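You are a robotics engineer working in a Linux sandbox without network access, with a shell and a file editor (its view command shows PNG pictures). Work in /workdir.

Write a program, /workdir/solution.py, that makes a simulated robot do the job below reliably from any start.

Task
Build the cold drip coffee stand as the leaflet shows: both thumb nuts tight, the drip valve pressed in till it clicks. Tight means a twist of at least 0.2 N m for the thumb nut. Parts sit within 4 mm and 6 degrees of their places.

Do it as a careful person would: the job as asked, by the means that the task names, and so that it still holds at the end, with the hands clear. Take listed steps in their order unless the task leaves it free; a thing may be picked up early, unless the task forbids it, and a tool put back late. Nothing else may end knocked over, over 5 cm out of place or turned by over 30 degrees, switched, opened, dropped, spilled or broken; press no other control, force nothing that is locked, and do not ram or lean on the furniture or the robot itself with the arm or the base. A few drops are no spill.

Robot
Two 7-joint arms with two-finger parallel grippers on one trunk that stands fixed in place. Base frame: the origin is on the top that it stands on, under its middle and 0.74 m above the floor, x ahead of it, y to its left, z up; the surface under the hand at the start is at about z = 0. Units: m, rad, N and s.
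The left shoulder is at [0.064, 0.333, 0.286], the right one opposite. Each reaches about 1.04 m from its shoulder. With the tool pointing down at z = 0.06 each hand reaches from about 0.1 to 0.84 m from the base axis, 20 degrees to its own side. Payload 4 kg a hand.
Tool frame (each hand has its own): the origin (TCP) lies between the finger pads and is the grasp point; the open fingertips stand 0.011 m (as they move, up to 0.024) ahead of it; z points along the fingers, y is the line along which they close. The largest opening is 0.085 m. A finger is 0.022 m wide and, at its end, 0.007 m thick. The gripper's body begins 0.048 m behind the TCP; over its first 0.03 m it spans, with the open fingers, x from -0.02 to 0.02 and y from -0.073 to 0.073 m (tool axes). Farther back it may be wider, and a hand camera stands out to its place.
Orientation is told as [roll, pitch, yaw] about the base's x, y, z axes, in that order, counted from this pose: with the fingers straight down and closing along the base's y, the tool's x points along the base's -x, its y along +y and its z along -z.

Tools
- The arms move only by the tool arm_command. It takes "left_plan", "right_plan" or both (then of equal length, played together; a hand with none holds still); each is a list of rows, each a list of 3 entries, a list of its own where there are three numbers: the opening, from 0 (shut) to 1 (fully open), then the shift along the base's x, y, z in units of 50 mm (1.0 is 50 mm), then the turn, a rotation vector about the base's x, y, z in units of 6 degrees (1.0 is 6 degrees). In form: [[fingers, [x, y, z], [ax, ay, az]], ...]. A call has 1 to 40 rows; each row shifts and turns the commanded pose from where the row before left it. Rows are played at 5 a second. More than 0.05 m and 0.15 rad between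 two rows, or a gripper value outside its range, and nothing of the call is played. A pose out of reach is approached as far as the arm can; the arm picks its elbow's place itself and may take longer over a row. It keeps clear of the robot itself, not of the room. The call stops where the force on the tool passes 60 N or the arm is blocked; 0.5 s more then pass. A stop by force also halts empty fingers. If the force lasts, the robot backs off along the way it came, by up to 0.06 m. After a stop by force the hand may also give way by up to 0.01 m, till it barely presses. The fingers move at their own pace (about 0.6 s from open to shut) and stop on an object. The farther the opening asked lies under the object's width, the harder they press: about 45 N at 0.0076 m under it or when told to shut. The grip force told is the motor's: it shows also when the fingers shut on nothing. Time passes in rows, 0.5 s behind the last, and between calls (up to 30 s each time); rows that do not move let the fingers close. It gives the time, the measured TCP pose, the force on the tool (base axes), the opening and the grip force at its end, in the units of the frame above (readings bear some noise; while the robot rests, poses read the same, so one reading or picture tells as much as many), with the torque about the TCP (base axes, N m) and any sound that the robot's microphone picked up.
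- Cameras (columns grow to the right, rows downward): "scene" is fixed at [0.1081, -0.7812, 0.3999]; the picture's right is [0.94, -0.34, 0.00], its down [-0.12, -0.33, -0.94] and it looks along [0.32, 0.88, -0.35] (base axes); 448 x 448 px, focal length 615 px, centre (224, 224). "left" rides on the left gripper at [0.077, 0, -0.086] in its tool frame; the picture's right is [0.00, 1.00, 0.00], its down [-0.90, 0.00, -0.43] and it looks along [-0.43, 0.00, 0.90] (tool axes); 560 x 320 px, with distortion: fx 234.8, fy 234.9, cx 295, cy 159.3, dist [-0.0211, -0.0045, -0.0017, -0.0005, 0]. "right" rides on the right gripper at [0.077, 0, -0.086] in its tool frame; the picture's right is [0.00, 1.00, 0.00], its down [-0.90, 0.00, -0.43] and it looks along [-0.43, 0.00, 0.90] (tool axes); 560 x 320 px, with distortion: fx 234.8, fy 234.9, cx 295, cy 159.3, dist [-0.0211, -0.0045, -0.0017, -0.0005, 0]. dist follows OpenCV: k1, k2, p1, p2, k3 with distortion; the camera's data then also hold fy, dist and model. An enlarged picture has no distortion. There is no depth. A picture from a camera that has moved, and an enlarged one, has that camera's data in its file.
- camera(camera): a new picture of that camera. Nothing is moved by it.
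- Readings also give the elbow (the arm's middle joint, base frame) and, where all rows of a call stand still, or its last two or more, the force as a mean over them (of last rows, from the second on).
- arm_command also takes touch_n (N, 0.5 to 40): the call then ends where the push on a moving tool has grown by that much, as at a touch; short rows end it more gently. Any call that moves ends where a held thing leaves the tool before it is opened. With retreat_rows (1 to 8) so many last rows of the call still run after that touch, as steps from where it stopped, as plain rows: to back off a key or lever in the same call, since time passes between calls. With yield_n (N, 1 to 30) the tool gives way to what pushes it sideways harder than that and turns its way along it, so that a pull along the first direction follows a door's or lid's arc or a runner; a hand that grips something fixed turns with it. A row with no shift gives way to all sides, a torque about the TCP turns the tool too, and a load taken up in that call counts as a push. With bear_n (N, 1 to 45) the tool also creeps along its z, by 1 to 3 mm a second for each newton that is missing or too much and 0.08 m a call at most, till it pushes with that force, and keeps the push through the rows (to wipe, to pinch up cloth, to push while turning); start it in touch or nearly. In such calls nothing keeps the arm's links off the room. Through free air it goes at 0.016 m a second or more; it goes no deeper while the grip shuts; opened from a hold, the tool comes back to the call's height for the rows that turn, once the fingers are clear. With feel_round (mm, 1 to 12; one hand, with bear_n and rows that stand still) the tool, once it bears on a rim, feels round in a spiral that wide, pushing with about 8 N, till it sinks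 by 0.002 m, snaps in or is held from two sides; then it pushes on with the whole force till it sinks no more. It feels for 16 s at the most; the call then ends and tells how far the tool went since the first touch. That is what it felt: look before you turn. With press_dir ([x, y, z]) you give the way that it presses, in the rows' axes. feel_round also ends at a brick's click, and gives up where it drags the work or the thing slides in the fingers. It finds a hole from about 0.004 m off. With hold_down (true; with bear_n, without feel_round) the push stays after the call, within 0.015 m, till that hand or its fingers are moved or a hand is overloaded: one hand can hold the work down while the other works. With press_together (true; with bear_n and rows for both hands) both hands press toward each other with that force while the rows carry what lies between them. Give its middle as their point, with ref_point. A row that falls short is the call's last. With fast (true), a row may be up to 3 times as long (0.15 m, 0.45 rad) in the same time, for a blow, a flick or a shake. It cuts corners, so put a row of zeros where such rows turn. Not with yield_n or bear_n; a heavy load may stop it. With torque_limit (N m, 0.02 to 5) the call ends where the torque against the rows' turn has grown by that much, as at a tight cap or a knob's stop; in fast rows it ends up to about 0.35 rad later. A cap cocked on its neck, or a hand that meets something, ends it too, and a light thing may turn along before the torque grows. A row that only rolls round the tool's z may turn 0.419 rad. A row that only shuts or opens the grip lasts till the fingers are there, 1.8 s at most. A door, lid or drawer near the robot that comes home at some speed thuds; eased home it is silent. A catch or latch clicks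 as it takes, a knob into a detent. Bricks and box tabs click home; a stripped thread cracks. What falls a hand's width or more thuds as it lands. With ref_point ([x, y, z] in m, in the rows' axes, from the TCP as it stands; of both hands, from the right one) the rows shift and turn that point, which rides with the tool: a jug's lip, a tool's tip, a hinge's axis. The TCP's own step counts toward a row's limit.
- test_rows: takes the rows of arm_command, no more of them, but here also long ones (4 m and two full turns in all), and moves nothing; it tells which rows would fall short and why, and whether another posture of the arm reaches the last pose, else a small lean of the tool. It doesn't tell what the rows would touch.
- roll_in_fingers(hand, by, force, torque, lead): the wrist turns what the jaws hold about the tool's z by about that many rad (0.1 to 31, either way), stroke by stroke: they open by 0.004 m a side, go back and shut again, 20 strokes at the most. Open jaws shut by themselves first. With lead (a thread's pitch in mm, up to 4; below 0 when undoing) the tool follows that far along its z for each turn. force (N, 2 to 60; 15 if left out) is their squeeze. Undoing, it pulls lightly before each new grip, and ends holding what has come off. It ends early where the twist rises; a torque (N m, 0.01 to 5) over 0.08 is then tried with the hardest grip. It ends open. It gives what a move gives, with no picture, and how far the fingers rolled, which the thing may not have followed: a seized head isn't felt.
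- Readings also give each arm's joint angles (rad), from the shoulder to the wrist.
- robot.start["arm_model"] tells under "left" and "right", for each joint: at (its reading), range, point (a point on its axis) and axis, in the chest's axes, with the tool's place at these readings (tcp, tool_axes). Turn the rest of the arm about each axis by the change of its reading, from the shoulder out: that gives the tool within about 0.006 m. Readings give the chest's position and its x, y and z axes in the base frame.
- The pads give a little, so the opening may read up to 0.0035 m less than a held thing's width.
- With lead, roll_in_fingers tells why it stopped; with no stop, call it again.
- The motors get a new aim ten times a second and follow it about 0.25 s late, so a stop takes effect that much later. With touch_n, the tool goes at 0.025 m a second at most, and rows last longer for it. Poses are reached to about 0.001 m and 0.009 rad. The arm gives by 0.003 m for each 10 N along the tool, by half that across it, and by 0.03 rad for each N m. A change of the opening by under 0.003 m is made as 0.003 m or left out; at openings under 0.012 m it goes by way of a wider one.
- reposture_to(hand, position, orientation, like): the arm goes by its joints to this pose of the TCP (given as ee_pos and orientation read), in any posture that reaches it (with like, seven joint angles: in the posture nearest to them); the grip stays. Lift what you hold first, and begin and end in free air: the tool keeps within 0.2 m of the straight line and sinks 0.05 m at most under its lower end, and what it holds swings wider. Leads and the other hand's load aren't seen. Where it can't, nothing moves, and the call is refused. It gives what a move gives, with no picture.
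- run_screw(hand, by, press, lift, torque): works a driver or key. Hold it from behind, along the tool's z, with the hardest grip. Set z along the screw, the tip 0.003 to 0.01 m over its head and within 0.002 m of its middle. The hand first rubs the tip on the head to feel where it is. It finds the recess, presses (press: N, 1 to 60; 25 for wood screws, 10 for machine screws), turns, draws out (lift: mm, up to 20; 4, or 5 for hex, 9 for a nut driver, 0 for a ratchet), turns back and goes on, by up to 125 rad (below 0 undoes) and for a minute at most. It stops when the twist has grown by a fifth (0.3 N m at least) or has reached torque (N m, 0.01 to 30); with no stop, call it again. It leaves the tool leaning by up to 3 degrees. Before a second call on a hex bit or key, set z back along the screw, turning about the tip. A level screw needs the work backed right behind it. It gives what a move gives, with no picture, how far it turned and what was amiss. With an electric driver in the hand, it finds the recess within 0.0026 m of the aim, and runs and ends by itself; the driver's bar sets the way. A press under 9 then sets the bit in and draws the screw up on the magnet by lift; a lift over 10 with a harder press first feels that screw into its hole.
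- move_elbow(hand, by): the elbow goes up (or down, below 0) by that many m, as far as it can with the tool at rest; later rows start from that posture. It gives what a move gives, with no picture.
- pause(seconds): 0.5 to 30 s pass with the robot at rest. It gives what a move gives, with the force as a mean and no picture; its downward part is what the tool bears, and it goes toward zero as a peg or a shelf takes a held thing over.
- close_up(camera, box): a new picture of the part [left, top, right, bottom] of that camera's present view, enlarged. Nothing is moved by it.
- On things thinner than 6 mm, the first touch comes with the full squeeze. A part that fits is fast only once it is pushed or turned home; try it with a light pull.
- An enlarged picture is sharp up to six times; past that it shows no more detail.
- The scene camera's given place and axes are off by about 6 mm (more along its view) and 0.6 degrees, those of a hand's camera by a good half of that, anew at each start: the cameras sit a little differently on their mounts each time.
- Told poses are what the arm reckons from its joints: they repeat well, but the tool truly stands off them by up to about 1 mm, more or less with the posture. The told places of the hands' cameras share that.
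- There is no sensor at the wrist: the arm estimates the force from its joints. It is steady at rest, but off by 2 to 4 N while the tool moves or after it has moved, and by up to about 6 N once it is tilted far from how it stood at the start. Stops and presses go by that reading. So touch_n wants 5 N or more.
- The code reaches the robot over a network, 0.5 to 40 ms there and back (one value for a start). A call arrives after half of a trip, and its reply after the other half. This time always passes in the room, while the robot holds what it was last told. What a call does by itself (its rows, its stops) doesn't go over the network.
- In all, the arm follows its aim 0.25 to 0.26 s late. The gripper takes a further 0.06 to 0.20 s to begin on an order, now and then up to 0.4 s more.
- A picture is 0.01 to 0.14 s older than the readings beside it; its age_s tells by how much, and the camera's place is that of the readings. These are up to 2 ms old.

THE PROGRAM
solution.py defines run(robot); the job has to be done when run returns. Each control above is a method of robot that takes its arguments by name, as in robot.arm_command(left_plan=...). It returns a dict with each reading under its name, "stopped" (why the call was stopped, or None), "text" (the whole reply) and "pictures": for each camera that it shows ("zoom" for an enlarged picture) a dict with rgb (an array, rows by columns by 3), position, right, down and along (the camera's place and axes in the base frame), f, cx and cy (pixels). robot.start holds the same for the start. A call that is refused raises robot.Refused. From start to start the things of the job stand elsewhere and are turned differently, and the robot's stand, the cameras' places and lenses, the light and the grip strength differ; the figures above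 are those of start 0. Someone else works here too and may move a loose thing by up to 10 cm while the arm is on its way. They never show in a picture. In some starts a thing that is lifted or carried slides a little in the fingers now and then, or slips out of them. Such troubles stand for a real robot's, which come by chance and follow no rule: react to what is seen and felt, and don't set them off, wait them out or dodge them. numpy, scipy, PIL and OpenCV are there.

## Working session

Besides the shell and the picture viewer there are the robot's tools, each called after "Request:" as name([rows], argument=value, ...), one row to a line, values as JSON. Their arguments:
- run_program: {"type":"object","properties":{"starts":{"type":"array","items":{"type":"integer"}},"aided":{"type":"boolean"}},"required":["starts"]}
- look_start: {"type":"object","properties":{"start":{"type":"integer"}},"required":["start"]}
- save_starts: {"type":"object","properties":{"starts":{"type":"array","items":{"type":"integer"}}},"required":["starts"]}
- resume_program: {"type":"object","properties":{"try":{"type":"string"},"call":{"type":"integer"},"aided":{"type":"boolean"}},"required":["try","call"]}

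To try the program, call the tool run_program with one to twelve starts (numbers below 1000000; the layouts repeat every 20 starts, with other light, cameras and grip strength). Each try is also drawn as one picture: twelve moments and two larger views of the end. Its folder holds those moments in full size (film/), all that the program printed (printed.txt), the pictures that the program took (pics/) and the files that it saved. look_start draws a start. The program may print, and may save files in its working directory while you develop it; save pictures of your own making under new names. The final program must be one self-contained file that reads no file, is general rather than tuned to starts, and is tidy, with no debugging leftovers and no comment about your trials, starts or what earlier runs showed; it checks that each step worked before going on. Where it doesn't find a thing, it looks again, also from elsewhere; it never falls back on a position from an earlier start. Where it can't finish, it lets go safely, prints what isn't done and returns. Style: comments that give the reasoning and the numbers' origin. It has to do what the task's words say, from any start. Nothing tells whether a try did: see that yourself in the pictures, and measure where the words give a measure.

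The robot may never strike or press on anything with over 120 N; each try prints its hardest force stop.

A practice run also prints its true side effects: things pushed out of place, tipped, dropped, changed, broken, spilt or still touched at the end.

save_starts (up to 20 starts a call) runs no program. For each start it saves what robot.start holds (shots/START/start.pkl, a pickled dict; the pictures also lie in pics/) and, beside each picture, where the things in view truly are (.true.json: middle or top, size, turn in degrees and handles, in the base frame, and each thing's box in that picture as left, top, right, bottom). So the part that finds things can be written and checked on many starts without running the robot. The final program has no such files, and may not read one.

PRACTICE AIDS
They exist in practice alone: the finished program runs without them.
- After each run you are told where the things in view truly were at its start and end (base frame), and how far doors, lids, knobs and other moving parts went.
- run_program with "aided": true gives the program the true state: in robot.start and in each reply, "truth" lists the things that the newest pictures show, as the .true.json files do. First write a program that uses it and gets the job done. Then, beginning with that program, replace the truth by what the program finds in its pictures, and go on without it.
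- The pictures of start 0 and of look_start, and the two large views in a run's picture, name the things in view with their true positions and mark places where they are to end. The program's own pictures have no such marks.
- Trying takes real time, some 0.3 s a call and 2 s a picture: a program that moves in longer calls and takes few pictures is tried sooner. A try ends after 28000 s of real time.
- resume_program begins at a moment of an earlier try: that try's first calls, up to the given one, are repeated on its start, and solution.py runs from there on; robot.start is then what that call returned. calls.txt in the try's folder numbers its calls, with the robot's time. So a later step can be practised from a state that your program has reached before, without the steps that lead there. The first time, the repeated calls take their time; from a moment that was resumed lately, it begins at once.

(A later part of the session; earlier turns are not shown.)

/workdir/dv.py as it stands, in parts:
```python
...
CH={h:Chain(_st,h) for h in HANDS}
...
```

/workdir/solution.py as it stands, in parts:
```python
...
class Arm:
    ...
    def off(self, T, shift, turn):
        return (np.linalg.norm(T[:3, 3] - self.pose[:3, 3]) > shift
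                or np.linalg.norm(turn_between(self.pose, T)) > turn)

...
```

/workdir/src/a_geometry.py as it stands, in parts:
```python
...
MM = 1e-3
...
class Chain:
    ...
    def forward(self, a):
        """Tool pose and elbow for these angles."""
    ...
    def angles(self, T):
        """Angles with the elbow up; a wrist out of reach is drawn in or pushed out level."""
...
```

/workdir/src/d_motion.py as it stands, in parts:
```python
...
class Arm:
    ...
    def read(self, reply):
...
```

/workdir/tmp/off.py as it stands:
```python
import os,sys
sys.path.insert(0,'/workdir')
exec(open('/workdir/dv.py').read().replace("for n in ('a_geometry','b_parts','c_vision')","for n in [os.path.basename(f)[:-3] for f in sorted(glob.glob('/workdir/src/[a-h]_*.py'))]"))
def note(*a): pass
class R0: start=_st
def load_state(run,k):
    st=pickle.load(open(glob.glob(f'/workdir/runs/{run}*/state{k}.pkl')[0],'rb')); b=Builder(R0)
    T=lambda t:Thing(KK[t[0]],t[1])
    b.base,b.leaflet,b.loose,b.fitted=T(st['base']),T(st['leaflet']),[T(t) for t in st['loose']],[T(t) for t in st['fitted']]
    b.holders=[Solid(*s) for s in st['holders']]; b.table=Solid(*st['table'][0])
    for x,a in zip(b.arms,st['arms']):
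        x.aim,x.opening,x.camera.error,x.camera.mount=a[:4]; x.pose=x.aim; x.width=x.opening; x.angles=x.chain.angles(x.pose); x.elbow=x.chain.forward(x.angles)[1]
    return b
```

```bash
                raise Trouble(f"the {thing.kind.name} is nowhere to be seen")
'''
open(F,'w').write(s)
sub(F,"return [(frame(UP * z), self.table) for z in {kind.rest, 0.0}]","return [(frame(UP * z), self.table) for z in sorted({kind.rest, 0.0}, reverse=True)]")

G='src/g_steps.py'
s=open(G).read()
i=s.index('    def goal(self, step):')
s=s[:i]+'''    def goal(self, step):
        """Where the part is to bear. What it goes into has play of its own."""
        goal = self.base.pose @ step.place
        goal[2, 3] = step.bears
        if step.into is not BASE:
            goal[:2, 3] = self.host(step).pose[:2, 3]
        return goal

    @staticmethod
    @contextlib.contextmanager
    def parked(arm):
        """Lets the arm count as parked while the other's moves are planned."""
        kept = arm.pose, arm.elbow
        arm.pose, arm.elbow = arm.home, arm.chain.forward(arm.chain.angles(arm.home))[1]
        yield
        arm.pose, arm.elbow = kept

    def headroom(self, thing):
        """How far a thing has to rise to be free: off its peg, or over the top of the stand."""
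        on_stand = self.base.solids()[0].distance(thing.middle() * [1, 1, 0]) < 1 * MM
        return self.top() + 0.025 - thing.skin()[:, 2].min() if on_stand else 0.04

    def nearest_first(self, thing):
        return sorted(self.arms, key=lambda arm: -arm.side * (thing.pose[1, 3] - 0.03))

    def plan(self, parts, goal, final, least=0.1, without=()):
        """The roomiest way to bring one of the parts to the goal; the first with enough room will do."""
        there, best = Thing(parts[0].kind, goal), None
        carriers = [arm for arm in self.arms if arm.load in parts]
        for hold in [arm.hold for arm in carriers] or HOLDS[there.kind]:
            if (final and not hold.final) or not any(is_workable(hold.tool(goal, spin)) for spin in (0, np.pi)):
                continue
            for part in parts:
                solids = self.solids(part, *without)
                for arm in carriers or self.nearest_first(part):
                    with self.parked(arm.other):
                        pick = (Stance(arm.aim, arm.aim, 1.0) if carriers
                                else best_stance(arm, hold, part, solids, self.headroom(part), hold.opening, least))
                        put = pick and best_stance(arm, hold, there, solids, self.headroom(there), hold.release, least)
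                    if put:
                        best = Move(arm, hold, part, goal, pick, put, final)
                        least = best.merit
            if least >= 0.75:
                break
        return best

    def plan_work(self, part, choices):
        """The roomiest way to bring a hand to one of these holds on a part that stays where it is."""
        best, least = None, 0.1
        for hold, arm in itertools.product(choices, self.nearest_first(part)):
            with self.parked(arm.other):
                stance = least < 0.75 and best_stance(arm, hold, part, self.solids(part), 0.035, hold.opening, least)
            if stance:
                best, least = Move(arm, hold, part, part.pose, stance, stance, True), stance.merit
        if not best:
            raise Trouble(f"no hand finds room at the {part.kind.name}")
        return best

    def free_spots(self, part, posture):
        """Up to 16 poses on the table with room round them, those that both arms reach best first."""
        points = np.mgrid[0.2:0.6:0.02, -0.36:0.44:0.02, 0.005:0.006].reshape(3, -1).T
        room = np.min([np.minimum(s.filled().distance(points), s.filled().distance(points + UP * 0.06))
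                       for s in self.solids(part) + self.room], axis=0)
        room -= np.linalg.norm(apply(posture, part.kind.skin)[:, :2], axis=1).max()
        merit = np.minimum(room, 0.06) - 0.15 * np.linalg.norm(points[:, :2] - [0.38, 0.03], axis=1)
        merit[(room < 0.02) | (np.linalg.norm(points - part.middle() * [1, 1, 0], axis=1) < 0.05)] = -np.inf
        yaws = (0, 90, 180, 270) if not is_upright(posture) else (0,) if part.kind.round else (0, 90, 45, 135)
        found = []
        while merit.max() > -np.inf and len(found) < 16:
            point = points[merit.argmax()]
            merit[np.linalg.norm(points - point, axis=1) < 0.07] = -np.inf
            found += [standing(*point[:2], 0, yaw * DEG) @ posture for yaw in yaws]
        return found

    def plan_aside(self, part):
        """A move to any free spot: upright if a hold allows it, else on its side."""
        moves = (self.plan([part], spot, False)
                 for posture in part.kind.postures[:2] for spot in self.free_spots(part, posture))
        return next(filter(None, moves), None)

    def plan_righting(self, part):
        """A move that stands a fallen part up, or turns it half of the way."""
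        move = self.plan_aside(part)
        if not move and part.kind in (LONG, SHORT):     # a sleeve is the same from either end
            part.pose = part.pose @ frame(UP * part.kind.height, rot_y(np.pi))
            move = self.plan_aside(part)
        return move

    def plan_relay(self, parts, goal, least):
        """A move to a spot on the table, from which the part can be taken on to the goal."""
        best = None
        for part in parts:
            for spot in self.free_spots(part, part.kind.postures[0]):
                onward = self.plan([Thing(part.kind, spot)], goal, True, least, [part])
                move = onward and self.plan([part], spot, False, least)
                if move:
                    best, least = move, min(move.merit, onward.merit)
                    if least >= 0.5:
                        return best
        return best

    def make_way(self, parts, goal):
        """A move that takes away the part that stands nearest to these, or to their goal."""
        places = np.array([goal[:2, 3]] + [t.middle()[:2] for t in parts])
        others = sorted((t for t in self.loose if t not in parts),
                        key=lambda t: np.linalg.norm(places - t.middle()[:2], axis=1).min())
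        return next(filter(None, map(self.plan_aside, others[:3])), None)

    def next_move(self, step):
        """The move that does the step, or else one that leads toward it.

        A fallen part is first stood up, since only then is its pose known well enough to fit it.
        The valve cannot stand, but has a funnel to guide it.
        """
        held = [arm.load for arm in self.arms if arm.load]
        parts, goal = held or [t for t in self.loose if t.kind is step.kind], self.goal(step)
        ready = [t for t in parts if t.kind is step.kind and (held or is_upright(t.pose) or t.kind is VALVE)]
        move = ready and self.plan(ready, goal, True)
        if ready and (not move or move.merit < 0.25):
            move = self.plan_relay(ready, goal, 1.5 * move.merit if move else 0.1) or move
        if held:
            move = move or self.plan_aside(held[0])
        else:
            fallen = (t for t in parts if t not in ready)
            move = move or next(filter(None, map(self.plan_righting, fallen)), None) or self.make_way(parts, goal)
        if not move:
            raise Trouble(f"no hand finds room to fit the {step.kind.name}")
        return move
'''
open(G,'w').write(s)
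P='src/e_plan.py'
sub(P,'''        if abs(T[2, 1]) > 0.3 or T[2, 2] > -0.2:        # the jaws close about level, and the fingers point down
''','''        if not is_workable(T):
''')
sub(P,'''def clearance(arm''','''def is_workable(T):
    """Whether the jaws close about level, with the fingers pointing downward."""
    return abs(T[2, 1]) < 0.3 and T[2, 2] < -0.2


def clearance(arm''')
sub('src/d_motion.py','''            part, self.load = self.load, None
            raise Slip(f"the {part.kind.name} has slipped from the fingers")
''','''            self.lose_load()

    def lose_load(self):
        part, self.load = self.load, None
        part.pose = NOWHERE
        raise Slip(f"the {part.kind.name} has slipped in the fingers")
''')
E
cat > src/h_job.py <<'E'


# ----------------------------------------------------------------------------
# Picking up and setting down
# ----------------------------------------------------------------------------

TOUCH = 7.0         # N: well over the 2 to 4 N by which the force reading wanders
CREEP = 0.0075      # m/s: a stop comes 0.25 s late, that is 2 mm or 6 N at this speed
# The hand is not quite where it is told, nor quite so turned.
ARM_ERROR = np.diag([0.8 * MM, 0.8 * MM, 0.4 * MM, 0.1 * DEG, 0.1 * DEG, 0.3 * DEG])


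def level(moved, pivot):
    """What of a motion lies in the table's plane."""
    return motion(np.r_[(apply(moved, pivot) - pivot)[:2], 0, 0, 0, yaw_of(moved)], pivot)


class Handler(Planner):
    move = None         # the move that is under way

    def locate(self, arm, things, usual, utmost, view=None, pivot=None):
        """How the things stand off their believed pose in a close picture."""
        view = view or arm.camera.look(np.vstack([t.skin() for t in things]), 12 * MM)
        pivot = things[0].middle() if pivot is None else pivot
        found = track([view], things, self.screens(*things), usual, utmost, pivot)
        note("locate", things[0].kind.name, found, view, things, self.screens(*things), arm, pivot)
        return found

    @staticmethod
    def lower(arm, by, speed=0.025):
        """Goes straight down; tells whether something was touched on the way."""
        before = arm.aim
        reply = arm.line(shifted(arm.aim, -UP * by), speed=speed, touch_n=TOUCH, still=1)
        if reply["stopped"]:
            arm.aim = shifted(before, UP * (arm.pose[2, 3] - before[2, 3]))
        note("lower", by / MM, bool(reply["stopped"]), (arm.pose[:3, 3] - before[:3, 3]) / MM, arm.force)
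        return bool(reply["stopped"])

    def descend(self, arm, height, speed=0.025):
        """Lowers the tool to this height, or until it bears. Tells if it does.

        The force is only estimated, so a touch counts when a second try gets no further.
        """
        for _ in range(4):
            before = arm.pose[2, 3]
            if not self.lower(arm, before - height, speed):
                return False
            if before - arm.pose[2, 3] < 1.2 * MM:
                break
            speed = CREEP
        return True

    def sink(self, arm, height, speed=0.025):
        """As descend, for the held part's underside."""
        return self.descend(arm, height + arm.pose[2, 3] - arm.load.pose[2, 3], speed)

    @staticmethod
    def lift(arm, height):
        reply = arm.line(shifted(arm.aim, UP * max(0, height - arm.aim[2, 3])), speed=0.1, still=1)
        if reply["stopped"]:
            raise Trouble(f"the {arm.name} arm was stopped as it rose: {reply['stopped']}")

    def in_hand(self, arm, view=None):
        """Corrects the held part's pose by a close picture.

        It may have slid down, as far as the pads reach on it, and swung between them. One picture
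        hardly tells how far off a thing is, so each fit starts from the hold as it was taken,
        and only a clear change counts as a new hold.
        """
        part, none, y = arm.load, np.zeros(3), arm.pose[:3, 1]
        part.pose = arm.pose @ inverse(arm.hold.grip)
        overlap = part.skin()[:, 2].max() - apply(arm.pose, Outline(arm.width).fingers)[:, 2].min()
        ways = np.array([np.r_[UP * MM, none], np.r_[np.cross(y, UP) * MM, none], np.r_[y * MM, none], np.r_[none, y * DEG]])
        slide = np.clip(overlap / MM, 5, 28)
        for utmost in ((slide, 0.6, 0.4, 8), (slide, 9, 0.4, 15)):
            found = self.locate(arm, [part], ways * np.c_[[0.6, 0.5, 0.4, 0.25]], ways * np.c_[list(utmost)],
                                view, apply(arm.pose, (0, 0, 0.012)))
            if found.bears_out(part):
                change = np.linalg.norm(apply(found.moved, part.skin()) - part.skin(), axis=1).max()
                part.pose = found.moved @ part.pose
                if change > 2.5 * MM:
                    note("SLID", part.kind.name, change / MM)
                    arm.hold = dataclasses.replace(arm.hold, grip=inverse(part.pose) @ arm.pose)
                return
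            view = None
        arm.lose_load()

    def sight(self, arm, part, usual, utmost):
        """Corrects a resting part's pose, and tells by how much. More than 5 mm calls for a new plan."""
        found = self.locate(arm, [part], part.ways(usual), part.ways(utmost))
        if not found.bears_out(part) or np.linalg.norm(apply(found.moved, part.middle()) - part.middle()) > 5 * MM:
            raise Trouble(f"the {part.kind.name} is not where it was")
        part.pose = found.moved @ part.pose
        return found.moved

    def reach(self, move):
        """Brings the hand, by sight, to its hold on the part."""
        arm, part, stance = move.arm, move.part, move.pick
        self.move = move
        self.park(arm.other)
        self.travel(arm, stance.above, move.hold.opening)
        arm.settle(self.sight(arm, part, 1.5 * MM, 10 * MM) @ stance.above)
        if self.descend(arm, stance.pose[2, 3]):
            if arm.pose[2, 3] > stance.pose[2, 3] + 2.5 * MM:
                raise Trouble(f"the fingers met something on their way to the {part.kind.name}")
            self.lift(arm, arm.aim[2, 3] + 2 * MM)      # off what the part rests on
        self.sight(arm, part, 0.7 * MM, 5 * MM)

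    def pick(self, move):
        arm, hold, part = move.arm, move.hold, move.part
        self.reach(move)
        arm.grip(0.0)
        note("grip", arm.width / MM, arm.force)
        if abs(arm.width - hold.width) > 4 * MM:
            arm.grip(hold.opening)
            raise Trouble(f"the fingers did not shut on the {part.kind.name}")
        # The pads have drawn it to their middle, and square to them.
        y, (_, across, axis) = arm.pose[:3, 1], part.pose[:3, :3].T
        normal = unit(y - (y @ axis) * axis if part.kind.round else across * (y @ across))
        part.pose = motion(np.r_[0, 0, 0, np.cross(normal, y)], arm.pose[:3, 3]) @ part.pose
        part.pose = shifted(part.pose, y * (y @ (arm.pose[:3, 3] - part.pose[:3, 3])))
        arm.load, arm.hold = part, dataclasses.replace(hold, grip=inverse(part.pose) @ arm.pose)
        self.lift(arm, move.pick.above[2, 3])
        self.in_hand(arm)

    def carry(self, move):
        """Takes the part to above its goal; the hand gives way by as much as the part has slid."""
        arm, self.move = move.arm, move
        self.park(arm.other)
        hangs = apply(inverse(arm.hold.grip) - inverse(move.hold.grip), arm.load.kind.skin) @ move.put.above[2, :3]
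        self.travel(arm, shifted(move.put.above, -UP * min(0, hangs.min())))

    @staticmethod
    def bringing(arm, goal, height):
        """The tool's pose at which the held part is over the goal, as it is to rest there, but this high."""
        part = arm.load
        spin = yaw_of(inverse(goal) @ part.pose)
        if not part.kind.round:
            spin = np.pi * np.round(spin / np.pi)
        return shifted(goal, UP * (height - goal[2, 3])) @ frame(rot=rot_z(spin)) @ inverse(part.pose) @ arm.pose

    def let_go(self, move, goal):
        """Takes the push off, opens the hand and rises from the part."""
        arm = move.arm
        arm.load, move.part.pose = None, goal
        arm.line(shifted(arm.aim, UP * (arm.pose[2, 3] - arm.aim[2, 3])))
        arm.grip(move.hold.release)
        self.lift(arm, move.put.above[2, 3])

    def set_down(self, move):
        arm, part, goal = move.arm, move.part, move.goal
        self.carry(move)
        self.in_hand(arm)
        arm.settle(self.bringing(arm, goal, part.pose[2, 3]))
        if not self.sink(arm, goal[2, 3] + 4 * MM):
            self.sink(arm, goal[2, 3] - 5 * MM, CREEP)
        self.in_hand(arm)
        if part.pose[2, 3] > goal[2, 3] + 5 * MM:
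            raise Trouble(f"the {part.kind.name} does not come to rest on the table")
        self.let_go(move, goal)

    def withdraw(self):
        """After a trouble: takes the hand straight up, out of what it is at."""
        if not self.move:
            return
        arm, hold = self.move.arm, self.move.hold
        stance = min(self.move.pick, self.move.put, key=lambda s: np.linalg.norm((s.pose - arm.pose)[:2, 3]))
        if not arm.load and arm.opening == 0 and hold.width:
            arm.grip(0.0)
            if arm.width > hold.width / 2:
                stance = self.shed(self.move)
            arm.grip(hold.opening if stance is self.move.pick else hold.release)
        self.lift(arm, stance.above[2, 3])
        self.move = None

    def shed(self, move):
        """Sets down a part that has slipped and still hangs in the fingers, who knows how."""
        arm, part, stance = move.arm, move.part, move.pick
        if np.linalg.norm((stance.pose - arm.pose)[:2, 3]) > 0.02:
            arm.load, arm.hold = part, dataclasses.replace(move.hold, width=arm.width, final=False)
            part.pose = arm.pose @ inverse(arm.hold.grip)
            aside = self.plan_aside(part)
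            if not aside:
                raise Trouble(f"there is no room to set the {part.kind.name} down")
            # It hangs lower than it was held, by half its height at the most.
            part.pose = shifted(part.pose, -UP * part.kind.height / 2)
            self.lift(arm, arm.aim[2, 3] + part.kind.height / 2)
            self.travel(arm, shifted(aside.put.above, UP * part.kind.height / 2))
            arm.load, part.pose, stance = None, NOWHERE, aside.put
        self.descend(arm, stance.pose[2, 3])
        return stance


# ----------------------------------------------------------------------------
# Building the stand
# ----------------------------------------------------------------------------

ATTEMPTS = 8
PITCH = 1.25        # mm: the rods are M8
FIRM = 42.0         # N: more than any push fit needs, and under the 60 N at which the arm stops
# Where a part is tried, in mm from where the pictures have its place: ahead of the camera, which
# they tell least well, and aside. It has 1 to 2 mm of play.
TRIES = [(0, 0), (0, 0), (1.5, 0), (-1.5, 0), (0, 1.2), (0, -1.2), (3, 0), (-3, 0)]


class Builder(Handler):
    doubt = False       # whether the stand has just been sought, for not showing from the hand's place

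    def step_aside(self, arm, points):
        """Moves a little, if need be, so that the held part does not hide these points from the camera."""
        outline = Outline(arm.width, apply(inverse(arm.pose), arm.load.skin()))
        side = arm.pose[:3, 1]
        ahead = np.cross(side, UP)
        points = np.vstack([points + UP * 2 * MM, points + 5 * MM * ahead])
        options = []
        for x, y, z in itertools.product((0, 0.03, 0.06), (0, 0.055, -0.055), (0, 0.03)):
            shift = x * ahead + y * side + z * UP
            T = shifted(arm.aim, shift)
            if arm.slack(T) > 0.03 and arm.gap(T, outline, self.solids(arm.load)) > 12 * MM:
                hiding = Thing(arm.load.kind, shifted(arm.load.pose, shift)).solids()
                shown = arm.camera.foresee(T).shows(points, hiding).mean()
                options.append((shown - 2 * np.linalg.norm(shift), tuple(shift)))
        shift = np.array(max(options, default=(0, (0, 0, 0)))[1])
        if shift.any():
            arm.line(shifted(arm.aim, shift), still=1)

    def find_stand(self, arm, step):
        """Checks that the stand is where it was, and corrects its pose by what shows of it."""
        tips = apply(self.base.pose, [(x * MM, 0, z * MM) for x in RODS for z in (LOWER, ROD_TOP)])
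        points = np.vstack([tips, apply(self.goal(step), step.rims)])
        view, middle = arm.camera.look(points, 15 * MM), points.mean(0)
        found = self.locate(arm, self.stand(), ARM_ERROR, on_table(3 * MM, 1 * DEG), view, middle)
        self.doubt = not (found.bears_out(self.base) or self.doubt)
        if self.doubt:
            self.deck = self.top() + 12 * MM
            raise Trouble("the stand does not show where it was")
        if found.bears_out(self.base):
            self.move_stand(level(found.moved, middle))

    def find_mouth(self, arm, step, with_load=False):
        """Looks closely at where the part is to go in, and corrects that by it."""
        rims, host = apply(self.goal(step), step.rims), self.host(step)
        points = [rims + UP * 5 * MM, rims - UP * 22 * MM] + [arm.load.skin()] * with_load
        view, middle = arm.camera.look(np.vstack(points), 12 * MM), rims.mean(0)
        if with_load:
            self.in_hand(arm, view)
        found = self.locate(arm, [host], ARM_ERROR, on_table(3 * MM), view, middle)
        if found.bears_out(host) and found.points >= 25:
            for thing in self.stand() if host is self.base else [host]:
                thing.pose = level(found.moved, middle) @ thing.pose

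    def insert(self, arm, step):
        """Brings the held part down through the mouth. Where it bears too early, it is raised and tried again."""
        part, side = arm.load, arm.pose[:3, 1]
        # It may have slid by a few mm that do not show. On the mouth's rim it would be much higher.
        slack = min(0.6 * (step.mouth - step.bears), 6 * MM)
        for ahead, aside in TRIES:
            self.find_mouth(arm, step, with_load=True)
            goal = shifted(self.goal(step), (ahead * np.cross(UP, side) + aside * side) * MM)
            arm.settle(self.bringing(arm, goal, step.mouth + 4 * MM))
            note("shot", arm.camera.look(apply(self.goal(step), step.rims), 20 * MM), arm, self)
            inside = step.mouth - 6 * MM
            deep = inside > step.bears + 10 * MM
            if not (deep and (self.sink(arm, inside, CREEP) or self.sink(arm, step.bears + 4 * MM))):
                self.sink(arm, step.bears - 6 * MM, CREEP)
            if abs(part.pose[2, 3] - step.bears) > 2 * MM:
                self.in_hand(arm)
            note("seat", (part.pose[2, 3] - step.bears) / MM, (part.pose[:2, 3] - goal[:2, 3]) / MM)
            if -3 * MM < part.pose[2, 3] - step.bears < slack:
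                return
            note("RETRY", part.kind.name, (part.pose[2, 3] - step.bears) / MM)
            self.lift(arm, arm.pose[2, 3] + step.mouth + 15 * MM - part.pose[2, 3])
        arm.hold = dataclasses.replace(arm.hold, final=False)       # it is to be set down and taken anew
        raise Trouble(f"the {part.kind.name} does not go into its place")

    def put(self, move, step):
        arm, part = move.arm, move.part
        self.carry(move)
        self.in_hand(arm)
        self.find_stand(arm, step)
        height = max(part.pose[2, 3], self.top() + 0.02)
        self.lift(arm, arm.pose[2, 3] + height - part.pose[2, 3])
        if step.kind is not JUG:        # the recess is too far down to be seen better from aside
            self.step_aside(arm, apply(self.goal(step), step.rims))
            self.find_mouth(arm, step)
        arm.settle(self.bringing(arm, self.goal(step), height))
        if height > step.mouth + 40 * MM and self.sink(arm, step.mouth + 20 * MM):
            raise Trouble(f"the {part.kind.name} met something on its way down")
        try:
            self.insert(arm, step)
        except Slip:
            # Once through the mouth, it can only come to rest in its place.
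            if (arm.pose @ inverse(arm.hold.grip))[2, 3] > step.mouth - 2 * MM:
                raise
            note("SLIPPED IN", part.kind.name)
        self.let_go(move, self.goal(step))

    def inspect(self, step, part):
        """Looks from two sides, with the hand empty, whether the part is in its place."""
        before, part.pose = part.pose, self.goal(step)
        views, stand = self.look_round(part, *self.stand()), self.stand()
        found = track(views, stand, self.screens(*stand), ARM_ERROR, on_table(8 * MM, 3 * DEG), part.middle())
        note("inspect", "stand", found, views, stand, self.screens(*stand), None, part.middle())
        if found.bears_out(self.base):
            moved = level(found.moved, part.middle())
            self.move_stand(moved)
            part.pose = moved @ part.pose
            shifts = np.eye(6)[:3]
            found = track(views, [part], self.screens(part), shifts * MM, shifts * 8 * MM, part.middle())
            note("inspect", part.kind.name, found, views, [part], self.screens(part), None, part.middle())
            if found.bears_out(part):
                part.pose = found.moved @ part.pose
                return
        part.pose = before
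        raise Trouble(f"the {part.kind.name} does not show in its place")

    def place(self, step):
        """Gets a part to its place, by as many moves as that takes, and returns it."""
        for _ in range(ATTEMPTS):
            for part in self.loose:
                goal = self.goal(step)
                if (part.kind is step.kind and part not in [arm.load for arm in self.arms] and is_upright(part.pose)
                        and np.linalg.norm((part.pose - goal)[:3, 3]) < 3.5 * MM):
                    part.pose = shifted(goal, (part.pose - goal)[:3, 3] * [1, 1, 0])
                    self.loose.remove(part)
                    self.fitted.append(part)
                    return part
            move = self.next_move(step)
            note("STEP", move.part.kind.name, move.final, move.arm.name, np.round(np.arctan2(move.hold.grip[0, 2], -move.hold.grip[2, 2]) / DEG), move.merit)
            if not move.arm.load:
                self.pick(move)
            if not move.final:
                self.set_down(move)
                continue
            try:
                self.put(move, step)
            except Slip as slip:
                print(f"Looking whether it has fallen into its place, since {slip}.")
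                self.withdraw()
            self.move = None
            self.inspect(step, move.part)
        raise Trouble(f"the {step.kind.name} does not stay in its place")

    def tighten(self, step, nut):
        """Runs the nut down its rod, and tightens it."""
        move = self.plan_work(nut, HOLDS[NUT][:1])
        arm, along = move.arm, np.array([[0, 0, 1.0, 0, 0, 0]])

        def roll(by, torque):
            # The light squeeze slips at about 0.2 N m, so the nut cannot be overrun; the torque
            # is then reached slowly, with the hardest grip.
            reply = arm.read(self.robot.roll_in_fingers(hand=arm.name, by=by, force=15, torque=torque,
                                                        lead=PITCH * np.sign(by)))
            arm.aim, arm.opening = arm.pose, arm.width
            note("screw", by, torque, reply["stopped"], reply["fingers rolled"], reply["strokes"], arm.pose[:3, 3] / MM, arm.width / MM)
            return "torque" in str(reply["stopped"])

        self.reach(move)
        for _ in range(ATTEMPTS):
            arm.grip(move.hold.release)
            arm.settle(move.hold.tool(nut.pose, yaw_of(arm.pose @ inverse(move.hold.grip)) - yaw_of(nut.pose)))
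            tight = roll(min(16, 4 + 2 * np.pi * abs(nut.pose[2, 3] - step.place[2, 3]) / (PITCH * MM)), 0.3)
            found = self.locate(arm, [nut], np.vstack([on_table(0.3 * MM), along * 3 * MM]),
                                np.vstack([on_table(1 * MM), along * 7 * MM]))
            if not found.bears_out(nut):
                raise Trouble("the thumb nut does not show on its rod")
            nut.pose = found.moved @ nut.pose
            note("nut", (nut.pose[2, 3] - step.place[2, 3]) / MM)
            if tight and nut.pose[2, 3] < step.place[2, 3] + 1.5 * MM:
                # The twist is read to about 0.1 N m, hence twice the 0.2 N m that count as tight.
                if roll(0.5, 0.4):
                    self.withdraw()
                    return
            elif tight:
                note("BINDS")
                roll(-6.5, 0.4)     # it binds above the shelf: back by a turn, and anew
        raise Trouble("the thumb nut does not come tight")

    def clicked(self):
        return any(word in sound for arm in self.arms for sound in arm.sounds for word in ("snap", "click"))

    def press(self, valve):
        """Pushes the valve down with shut fingers till it clicks. The arm gives, so that 2 mm add some 6 N."""
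        if self.clicked():
            return
        move = self.plan_work(valve, PRESSES)
        arm = move.arm
        self.reach(move)
        start, rest = arm.aim, arm.force
        for depth in np.arange(4, 36, 2) * MM:
            reply = arm.line(shifted(start, -UP * depth), speed=CREEP, still=2)
            note("press", depth / MM, (arm.pose[:3, 3] - start[:3, 3]) / MM, arm.force - rest, arm.sounds)
            if self.clicked() or reply["stopped"] or np.linalg.norm(arm.force - rest) > FIRM:
                break
        self.withdraw()
        if not self.clicked():
            raise Trouble("the drip valve does not click")

    def persist(self, work, *args):
        """Does the work. After a trouble it takes the hand away, looks the table over and begins anew."""
        for attempt in range(ATTEMPTS):
            try:
                if attempt:
                    self.withdraw()
                    if self.leaflet:
                        self.review()
                return work(*args)
            except Trouble as trouble:
                note("trouble", trouble)
                if attempt + 1 == ATTEMPTS:
                    raise
                print(f"Looking again, since {trouble}.")

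    def do(self, step):
        for arm in self.arms:
            arm.sounds.clear()
        part = self.persist(self.place, step)
        if step.kind is NUT:
            self.persist(self.tighten, step, part)
        if step.kind is VALVE:
            self.persist(self.press, part)

    def leave(self):
        """Sets down what is still held, and takes both hands out of the way."""
        with contextlib.suppress(Trouble):
            self.withdraw()
        for arm in self.arms:
            with contextlib.suppress(Trouble):
                move = arm.load and self.plan_aside(arm.load)
                if move:
                    self.set_down(move)
        for arm in self.arms:
            with contextlib.suppress(Trouble):
                self.park(arm)
E
grep -h "screw 0.5" runs/030_start*/notes.txt | cut -c1-170 | head -20; grep -h -A1 "posture" runs/030_start4[0-4]/notes.txt | grep now | awk '{print $4}' | sed 's/-//' | sort -n | awk '{a[NR]=$1} END{print NR,a[int(NR*.5)],a[int(NR*.75)],a[int(NR*.9)],a[NR]}'; grep -h " now " runs/030_start40/notes.txt | head -20
```

```text
  screw 0.50 0.40 the twist at the wrist rose to the torque asked for 0.02 2 [360.8  38.1 275.7] 39.20
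  screw 0.50 0.40 None 0.51 1 [221.2  42.8 275.8] 39.60
  screw 0.50 0.40 the twist at the wrist rose to the torque asked for 0.02 2 [392.  -49.8 275.6] 39.10
  screw 0.50 0.40 the twist at the wrist rose to the torque asked for 0.02 2 [251.9 -67.9 275.6] 39.70
  screw 0.50 0.40 None 0.51 2 [267.7  -7.  276. ] 39.60
  screw 0.50 0.40 None 0.51 1 [128.1 -20.  276.1] 39.60
  screw 0.50 0.40 the twist at the wrist rose to the torque asked for 0.02 2 [258.  106.  275.4] 39.30
  screw 0.50 0.40 the twist at the wrist rose to the torque asked for 0.02 2 [346.4  -2.1 275.2] 39.30
  screw 0.50 0.40 the twist at the wrist rose to the torque asked for 0.02 2 [374.6 198.  273.7] 39.10
  screw 0.50 0.40 None 0.51 2 [234.2 192.  274.9] 39.10
  screw 0.50 0.40 the twist at the wrist rose to the torque asked for 0.02 2 [253.8 203.2 275. ] 39.10
  screw 0.50 0.40 the twist at the wrist rose to the torque asked for 0.02 2 [153.8 103.7 275.5] 39.60
55 0.07 0.17 0.2 0.65
     now [-0.3   0.44  0.59  1.52 -0.25  1.25 -2.81] [ 10.5  -63.09  -7.22] [0.2 0.2 0.1]
     now [ 0.43  0.27  0.46  1.26 -0.12  1.64 -0.7 ] [ 22.24 -21.61  -1.54] [-0.1 -0.4 -0.3]
     now [ 0.27  0.39  0.41  1.39 -0.15  1.4  -2.46] [ 28.01 -40.21  -4.48] [0.  0.1 0. ]
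     now [-0.62  0.26 -0.19  1.25  0.05  1.63  0.76] [5.28 6.58 0.4 ] [-0.4 -0.1  0.3]
     now [ 0.66 -0.2   0.03  1.8   0.11  1.45 -0.9 ] [-4.58  5.46  0.65] [0.  0.3 0.3]
     now [-0.17  0.31 -0.34  1.28  0.23  1.63 -2.07] [15.43 32.26 -1.52] [-0.3 -0.1 -0.4]
     now [-0.68 -0.04 -0.22  1.67  0.08  1.62 -2.46] [0.05 0.99 0.08] [0.1 0.2 0.1]
     now [ 0.43  0.28  0.47  1.26 -0.12  1.64 -0.69] [ 23.34 -20.51  -1.64] [-0.2 -0.1 -0. ]
     now [ 0.3   0.35  0.29  1.22 -0.22  1.66  2.14] [ 16.61 -28.39  -2.13] [-0.3  0.8  0. ]
     now [ 0.8   0.04  0.19  1.6  -0.08  1.62  2.56] [ 6.77 -4.11 -0.3 ] [-0.3  0.4 -0.2]
     now [ 1.14  0.77  0.32  0.59 -0.13  1.99 -2.71] [32.21 -8.26 -4.04] [-0.61 -0.21  0.03]
     now [ 0.95  0.31 -0.38  1.3   0.58  1.71  1.26] [-17.03  21.91  -0.67] [-0.78 -0.53 -0.25]
     now [ 1.74  0.56 -0.39  0.96  0.02  1.75  2.05] [-35.32   3.13  -3.18] [-0.61 -0.31 -0.17]
     now [-0.41  0.28 -0.49  1.26  0.13  1.64  0.69] [24.48 22.48 -1.7 ] [-0.4 -0.6 -0.6]
     now [-1.02  0.03 -0.45  1.69  0.16  1.58 -2.39] [8.52 0.15 0.36] [-0.3  -0.1   0.32]
     now [-0.51 -0.21  0.02  1.9  -0.21  1.5   1.77] [3.32 6.44 0.17] [-0.06 -0.47  0.42]
     now [ 0.41  0.77  0.41  1.56 -1.09  1.35 -0.81] [ 40.23 -49.8   -8.45] [-0.03  0.31 -0.32]
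     now [ 0.41  0.28  0.5   1.26 -0.13  1.64 -0.69] [ 24.34 -23.81  -1.74] [ 0.2 -0.3 -0. ]
     now [-0.17 -0.27 -0.26  1.85 -0.19  1.5   1.16] [-17.69 -40.76  -1.12] [-0.1 -0.5 -0.5]
     now [-0.42  0.28 -0.48  1.26  0.12  1.64  0.7 ] [24.28 22.68 -1.7 ] [-0.6 -0.5 -1. ]
```

```bash
cd /workdir; for s in 41 43 44; do echo == $s; grep -h -E "screw|  nut |TEXT roll" runs/030_start$s/notes.txt | cut -c1-260; done; ls runs/030_start43; grep -i -E "nut" runs/030_start43/*.txt | grep -v notes.txt | head
```

```text
== 41
   TEXT roll_in_fingers fingers rolled: 16.005
   TEXT roll_in_fingers strokes: 6
  screw 16 0.30 None 16.00 6 [360.4  37.7 278. ] 40.80
  nut 4.57
   TEXT roll_in_fingers fingers rolled: 14.312
   TEXT roll_in_fingers strokes: 6
  screw 16 0.30 None 14.31 6 [360.8  38.5 276.9] 40.80
  nut 1.75
   TEXT roll_in_fingers fingers rolled: 7.4
   TEXT roll_in_fingers strokes: 5
   TEXT roll_in_fingers stopped: the twist at the wrist rose to the torque asked for
  screw 12.82 0.30 the twist at the wrist rose to the torque asked for 7.40 5 [361.2  37.8 275.9] 40.40
  nut -0.21
   TEXT roll_in_fingers fingers rolled: 0.017
   TEXT roll_in_fingers strokes: 2
   TEXT roll_in_fingers stopped: the twist at the wrist rose to the torque asked for
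  screw 0.50 0.40 the twist at the wrist rose to the torque asked for 0.02 2 [360.8  38.1 275.7] 39.20
   TEXT roll_in_fingers fingers rolled: 16.005
   TEXT roll_in_fingers strokes: 6
  screw 16 0.30 None 16.00 6 [221.7  42.6 277.6] 39.20
  nut 3.94
   TEXT roll_in_fingers fingers rolled: 14.137
   TEXT roll_in_fingers strokes: 6
  screw 16 0.30 None 14.14 6 [221.1  42.6 276. ] 39.20
  nut 1.96
   TEXT roll_in_fingers fingers rolled: 7.854
   TEXT roll_in_fingers strokes: 5
   TEXT roll_in_fingers stopped: the twist at the wrist rose to the torque asked for
  screw 13.83 0.30 the twist at the wrist rose to the torque asked for 7.85 5 [220.7  42.5 275.8] 39.20
  nut -0.04
   TEXT roll_in_fingers fingers rolled: 0.506
   TEXT roll_in_fingers strokes: 1
  screw 0.50 0.40 None 0.51 1 [221.2  42.8 275.8] 39.60
== 43
   TEXT roll_in_fingers fingers rolled: 16.005
   TEXT roll_in_fingers strokes: 6
  screw 16 0.30 None 16.00 6 [267.3  -6.  278.6] 40.50
  nut 4.23
   TEXT roll_in_fingers fingers rolled: 14.137
   TEXT roll_in_fingers strokes: 6
  screw 16 0.30 None 14.14 6 [268.   -6.3 278.2] 39.20
  nut 1.82
   TEXT roll_in_fingers fingers rolled: 7.854
   TEXT roll_in_fingers strokes: 5
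   TEXT roll_in_fingers stopped: the twist at the wrist rose to the torque asked for
  screw 13.13 0.30 the twist at the wrist rose to the torque asked for 7.85 5 [267.3  -6.7 276.1] 39.60
  nut 0.07
   TEXT roll_in_fingers fingers rolled: 0.506
   TEXT roll_in_fingers strokes: 2
  screw 0.50 0.40 None 0.51 2 [267.7  -7.  276. ] 39.60
   TEXT roll_in_fingers fingers rolled: 13.614
   TEXT roll_in_fingers strokes: 5
  screw 16 0.30 None 13.61 5 [129.2 -19.6 278.7] 40.70
  nut 4.71
   TEXT roll_in_fingers fingers rolled: 13.788
   TEXT roll_in_fingers strokes: 5
  screw 16 0.30 None 13.79 5 [128.6 -20.1 278.8] 40.50
  nut 2.20
   TEXT roll_in_fingers fingers rolled: 10.088
   TEXT roll_in_fingers strokes: 6
   TEXT roll_in_fingers stopped: the twist at the wrist rose to the torque asked for
  screw 15.05 0.30 the twist at the wrist rose to the torque asked for 10.09 6 [127.9 -20.1 276.1] 39.60
  nut -0.36
   TEXT roll_in_fingers fingers rolled: 0.506
   TEXT roll_in_fingers strokes: 1
  screw 0.50 0.40 None 0.51 1 [128.1 -20.  276.1] 39.60
== 44
   TEXT roll_in_fingers fingers rolled: 15.184
   TEXT roll_in_fingers strokes: 6
  screw 16 0.30 None 15.18 6 [258.4 106.  277.3] 40.30
  nut 4.51
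   TEXT roll_in_fingers fingers rolled: 15.708
   TEXT roll_in_fingers strokes: 6
  screw 16 0.30 None 15.71 6 [258.2 106.  275.9] 40.70
  nut 1.40
   TEXT roll_in_fingers fingers rolled: 6.964
   TEXT roll_in_fingers strokes: 5
   TEXT roll_in_fingers stopped: the twist at the wrist rose to the torque asked for
  screw 11.06 0.30 the twist at the wrist rose to the torque asked for 6.96 5 [257.9 106.  275.4] 40.30
  nut -0.29
   TEXT roll_in_fingers fingers rolled: 0.017
   TEXT roll_in_fingers strokes: 2
   TEXT roll_in_fingers stopped: the twist at the wrist rose to the torque asked for
  screw 0.50 0.40 the twist at the wrist rose to the torque asked for 0.02 2 [258.  106.  275.4] 39.30
   TEXT roll_in_fingers fingers rolled: 16.005
   TEXT roll_in_fingers strokes: 6
  screw 16 0.30 None 16.00 6 [346.3  -3.2 277. ] 40.30
  nut 4.63
   TEXT roll_in_fingers fingers rolled: 15.882
   TEXT roll_in_fingers strokes: 6
  screw 16 0.30 None 15.88 6 [346.2  -3.2 276.5] 40.70
  nut 1.35
   TEXT roll_in_fingers fingers rolled: 6.283
   TEXT roll_in_fingers strokes: 5
   TEXT roll_in_fingers stopped: the twist at the wrist rose to the torque asked for
  screw 10.80 0.30 the twist at the wrist rose to the torque asked for 6.28 5 [346.3  -2.6 275.4] 40.30
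  nut -0.28
   TEXT roll_in_fingers fingers rolled: 0.017
   TEXT roll_in_fingers strokes: 2
   TEXT roll_in_fingers stopped: the twist at the wrist rose to the torque asked for
  screw 0.50 0.40 the twist at the wrist rose to the torque asked for 0.02 2 [346.4  -2.1 275.2] 39.30
calls.txt
film
film.png
log.pkl
notes.txt
pics
printed.txt
solution.py
state0.pkl
state1.pkl
state10.pkl
state11.pkl
state12.pkl
state13.pkl
state14.pkl
state2.pkl
state3.pkl
state4.pkl
state5.pkl
state6.pkl
state7.pkl
state8.pkl
state9.pkl
truths.pkl
v001_locate.jpg
v002_locate.jpg
v003_locate.jpg
v004_locate.jpg
v005_locate.jpg
v006_locate.jpg
v007_locate.jpg
v008_locate.jpg
v009_shot.jpg
v010_locate.jpg
v011_locate.jpg
v012_locate.jpg
v013_locate.jpg
v014_locate.jpg
v015_locate.jpg
v016_locate.jpg
v017_locate.jpg
v018_locate.jpg
v019_shot.jpg
v020_locate.jpg
v021_locate.jpg
v022_locate.jpg
v023_locate.jpg
v024_locate.jpg
v025_locate.jpg
v026_locate.jpg
v027_locate.jpg
v028_shot.jpg
v029_locate.jpg
v030_locate.jpg
v031_locate.jpg
v032_locate.jpg
v033_locate.jpg
v034_locate.jpg
v035_locate.jpg
v036_locate.jpg
v037_locate.jpg
v038_shot.jpg
v039_locate.jpg
v040_locate.jpg
v041_locate.jpg
v042_locate.jpg
v043_locate.jpg
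v044_locate.jpg
v045_locate.jpg
v046_locate.jpg
v047_locate.jpg
v048_shot.jpg
v049_locate.jpg
v050_locate.jpg
v051_locate.jpg
v052_locate.jpg
v053_locate.jpg
v054_locate.jpg
v055_locate.jpg
v056_locate.jpg
v057_locate.jpg
v058_shot.jpg
v059_locate.jpg
v060_locate.jpg
v061_locate.jpg
v062_locate.jpg
v063_locate.jpg
v064_locate.jpg
v065_locate.jpg
v066_locate.jpg
v067_locate.jpg
v068_shot.jpg
v069_locate.jpg
v070_locate.jpg
v071_locate.jpg
v072_locate.jpg
v073_locate.jpg
v074_locate.jpg
v075_locate.jpg
v076_locate.jpg
v077_locate.jpg
v078_shot.jpg
v079_locate.jpg
v080_locate.jpg
v081_locate.jpg
v082_locate.jpg
v083_locate.jpg
v084_locate.jpg
v085_locate.jpg
v086_locate.jpg
v087_locate.jpg
v088_shot.jpg
v089_locate.jpg
v090_locate.jpg
v091_locate.jpg
v092_locate.jpg
v093_locate.jpg
v094_locate.jpg
v095_locate.jpg
v096_locate.jpg
v097_locate.jpg
v098_shot.jpg
v099_locate.jpg
v100_locate.jpg
v101_locate.jpg
v102_locate.jpg
v103_locate.jpg
v104_locate.jpg
v105_locate.jpg
v106_locate.jpg
v107_locate.jpg
v108_shot.jpg
v109_locate.jpg
v110_locate.jpg
v111_locate.jpg
v112_locate.jpg
v113_locate.jpg
v114_locate.jpg
v115_locate.jpg
v116_locate.jpg
v117_locate.jpg
v118_locate.jpg
v119_locate.jpg
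v120_locate.jpg
v121_locate.jpg
v122_locate.jpg
v123_locate.jpg
v124_locate.jpg
v125_locate.jpg
v126_locate.jpg
v127_shot.jpg
v128_locate.jpg
v129_locate.jpg
v130_locate.jpg
v131_locate.jpg
v132_locate.jpg
v133_locate.jpg
v134_locate.jpg
v135_locate.jpg
v136_locate.jpg
v137_locate.jpg
v138_locate.jpg
v139_locate.jpg
v140_locate.jpg
v141_shot.jpg
v142_locate.jpg
v143_locate.jpg
v144_locate.jpg
v145_locate.jpg
v146_locate.jpg
v147_locate.jpg
v148_locate.jpg
v149_locate.jpg
v150_locate.jpg
v151_shot.jpg
v152_locate.jpg
v153_locate.jpg
v154_locate.jpg
v155_locate.jpg
v156_locate.jpg
v157_locate.jpg
v158_locate.jpg
v159_locate.jpg
v160_locate.jpg
v161_shot.jpg
v162_locate.jpg
```

```bash
cd /workdir; cat > tmp/a10.py <<'E'
exec(open('/workdir/tmp/off.py').read())
import re
out=[]
for f in glob.glob('runs/030_start*/notes.txt'):
    L=open(f).read().split('\n'); hand=None
    for ln in L:
        m=re.match(r'\s+posture (\w+) \[([^\]]*)\]',ln)
        if m: hand=m.group(1)
        m=re.match(r'\s+now \[([^\]]*)\] \[([^\]]*)\]',ln)
        if m:
            a=np.array(m.group(1).split(),float); c=CH[hand]
            if abs(a[2])>0.35:
                T=c.forward(a)[0]; b=c.angles(T); b[6]+=2*np.pi*np.round((a[6]-b[6])/2/np.pi)
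                d=[c.forward(a+(b-a)*k)[0][:3,3]-T[:3,3] for k in (0.25,0.5,0.75)]
                out.append((abs(a[2]),np.linalg.norm(d,axis=1).max()/MM,np.min(np.array(d)[:,2])/MM,np.linalg.norm(np.array(m.group(2).split(),float))))
            else: out.append((abs(a[2]),0,0,np.linalg.norm(np.array(m.group(2).split(),float))))
o=np.array(out); print(len(o),(o[:,0]>0.35).sum()); o=o[o[:,0]>0.35]
print(np.percentile(o,[0,10,50,90,100],axis=0))
E
python3 tmp/a10.py
```

```text
576 243
[[  0.36    0.    -12.019   2.644]
 [  0.38    1.715  -5.332  27.145]
 [  0.5     3.003  -2.646  43.54 ]
 [  0.678   5.501  -1.439  64.546]
 [  0.94   13.721   1.786 104.338]]
```

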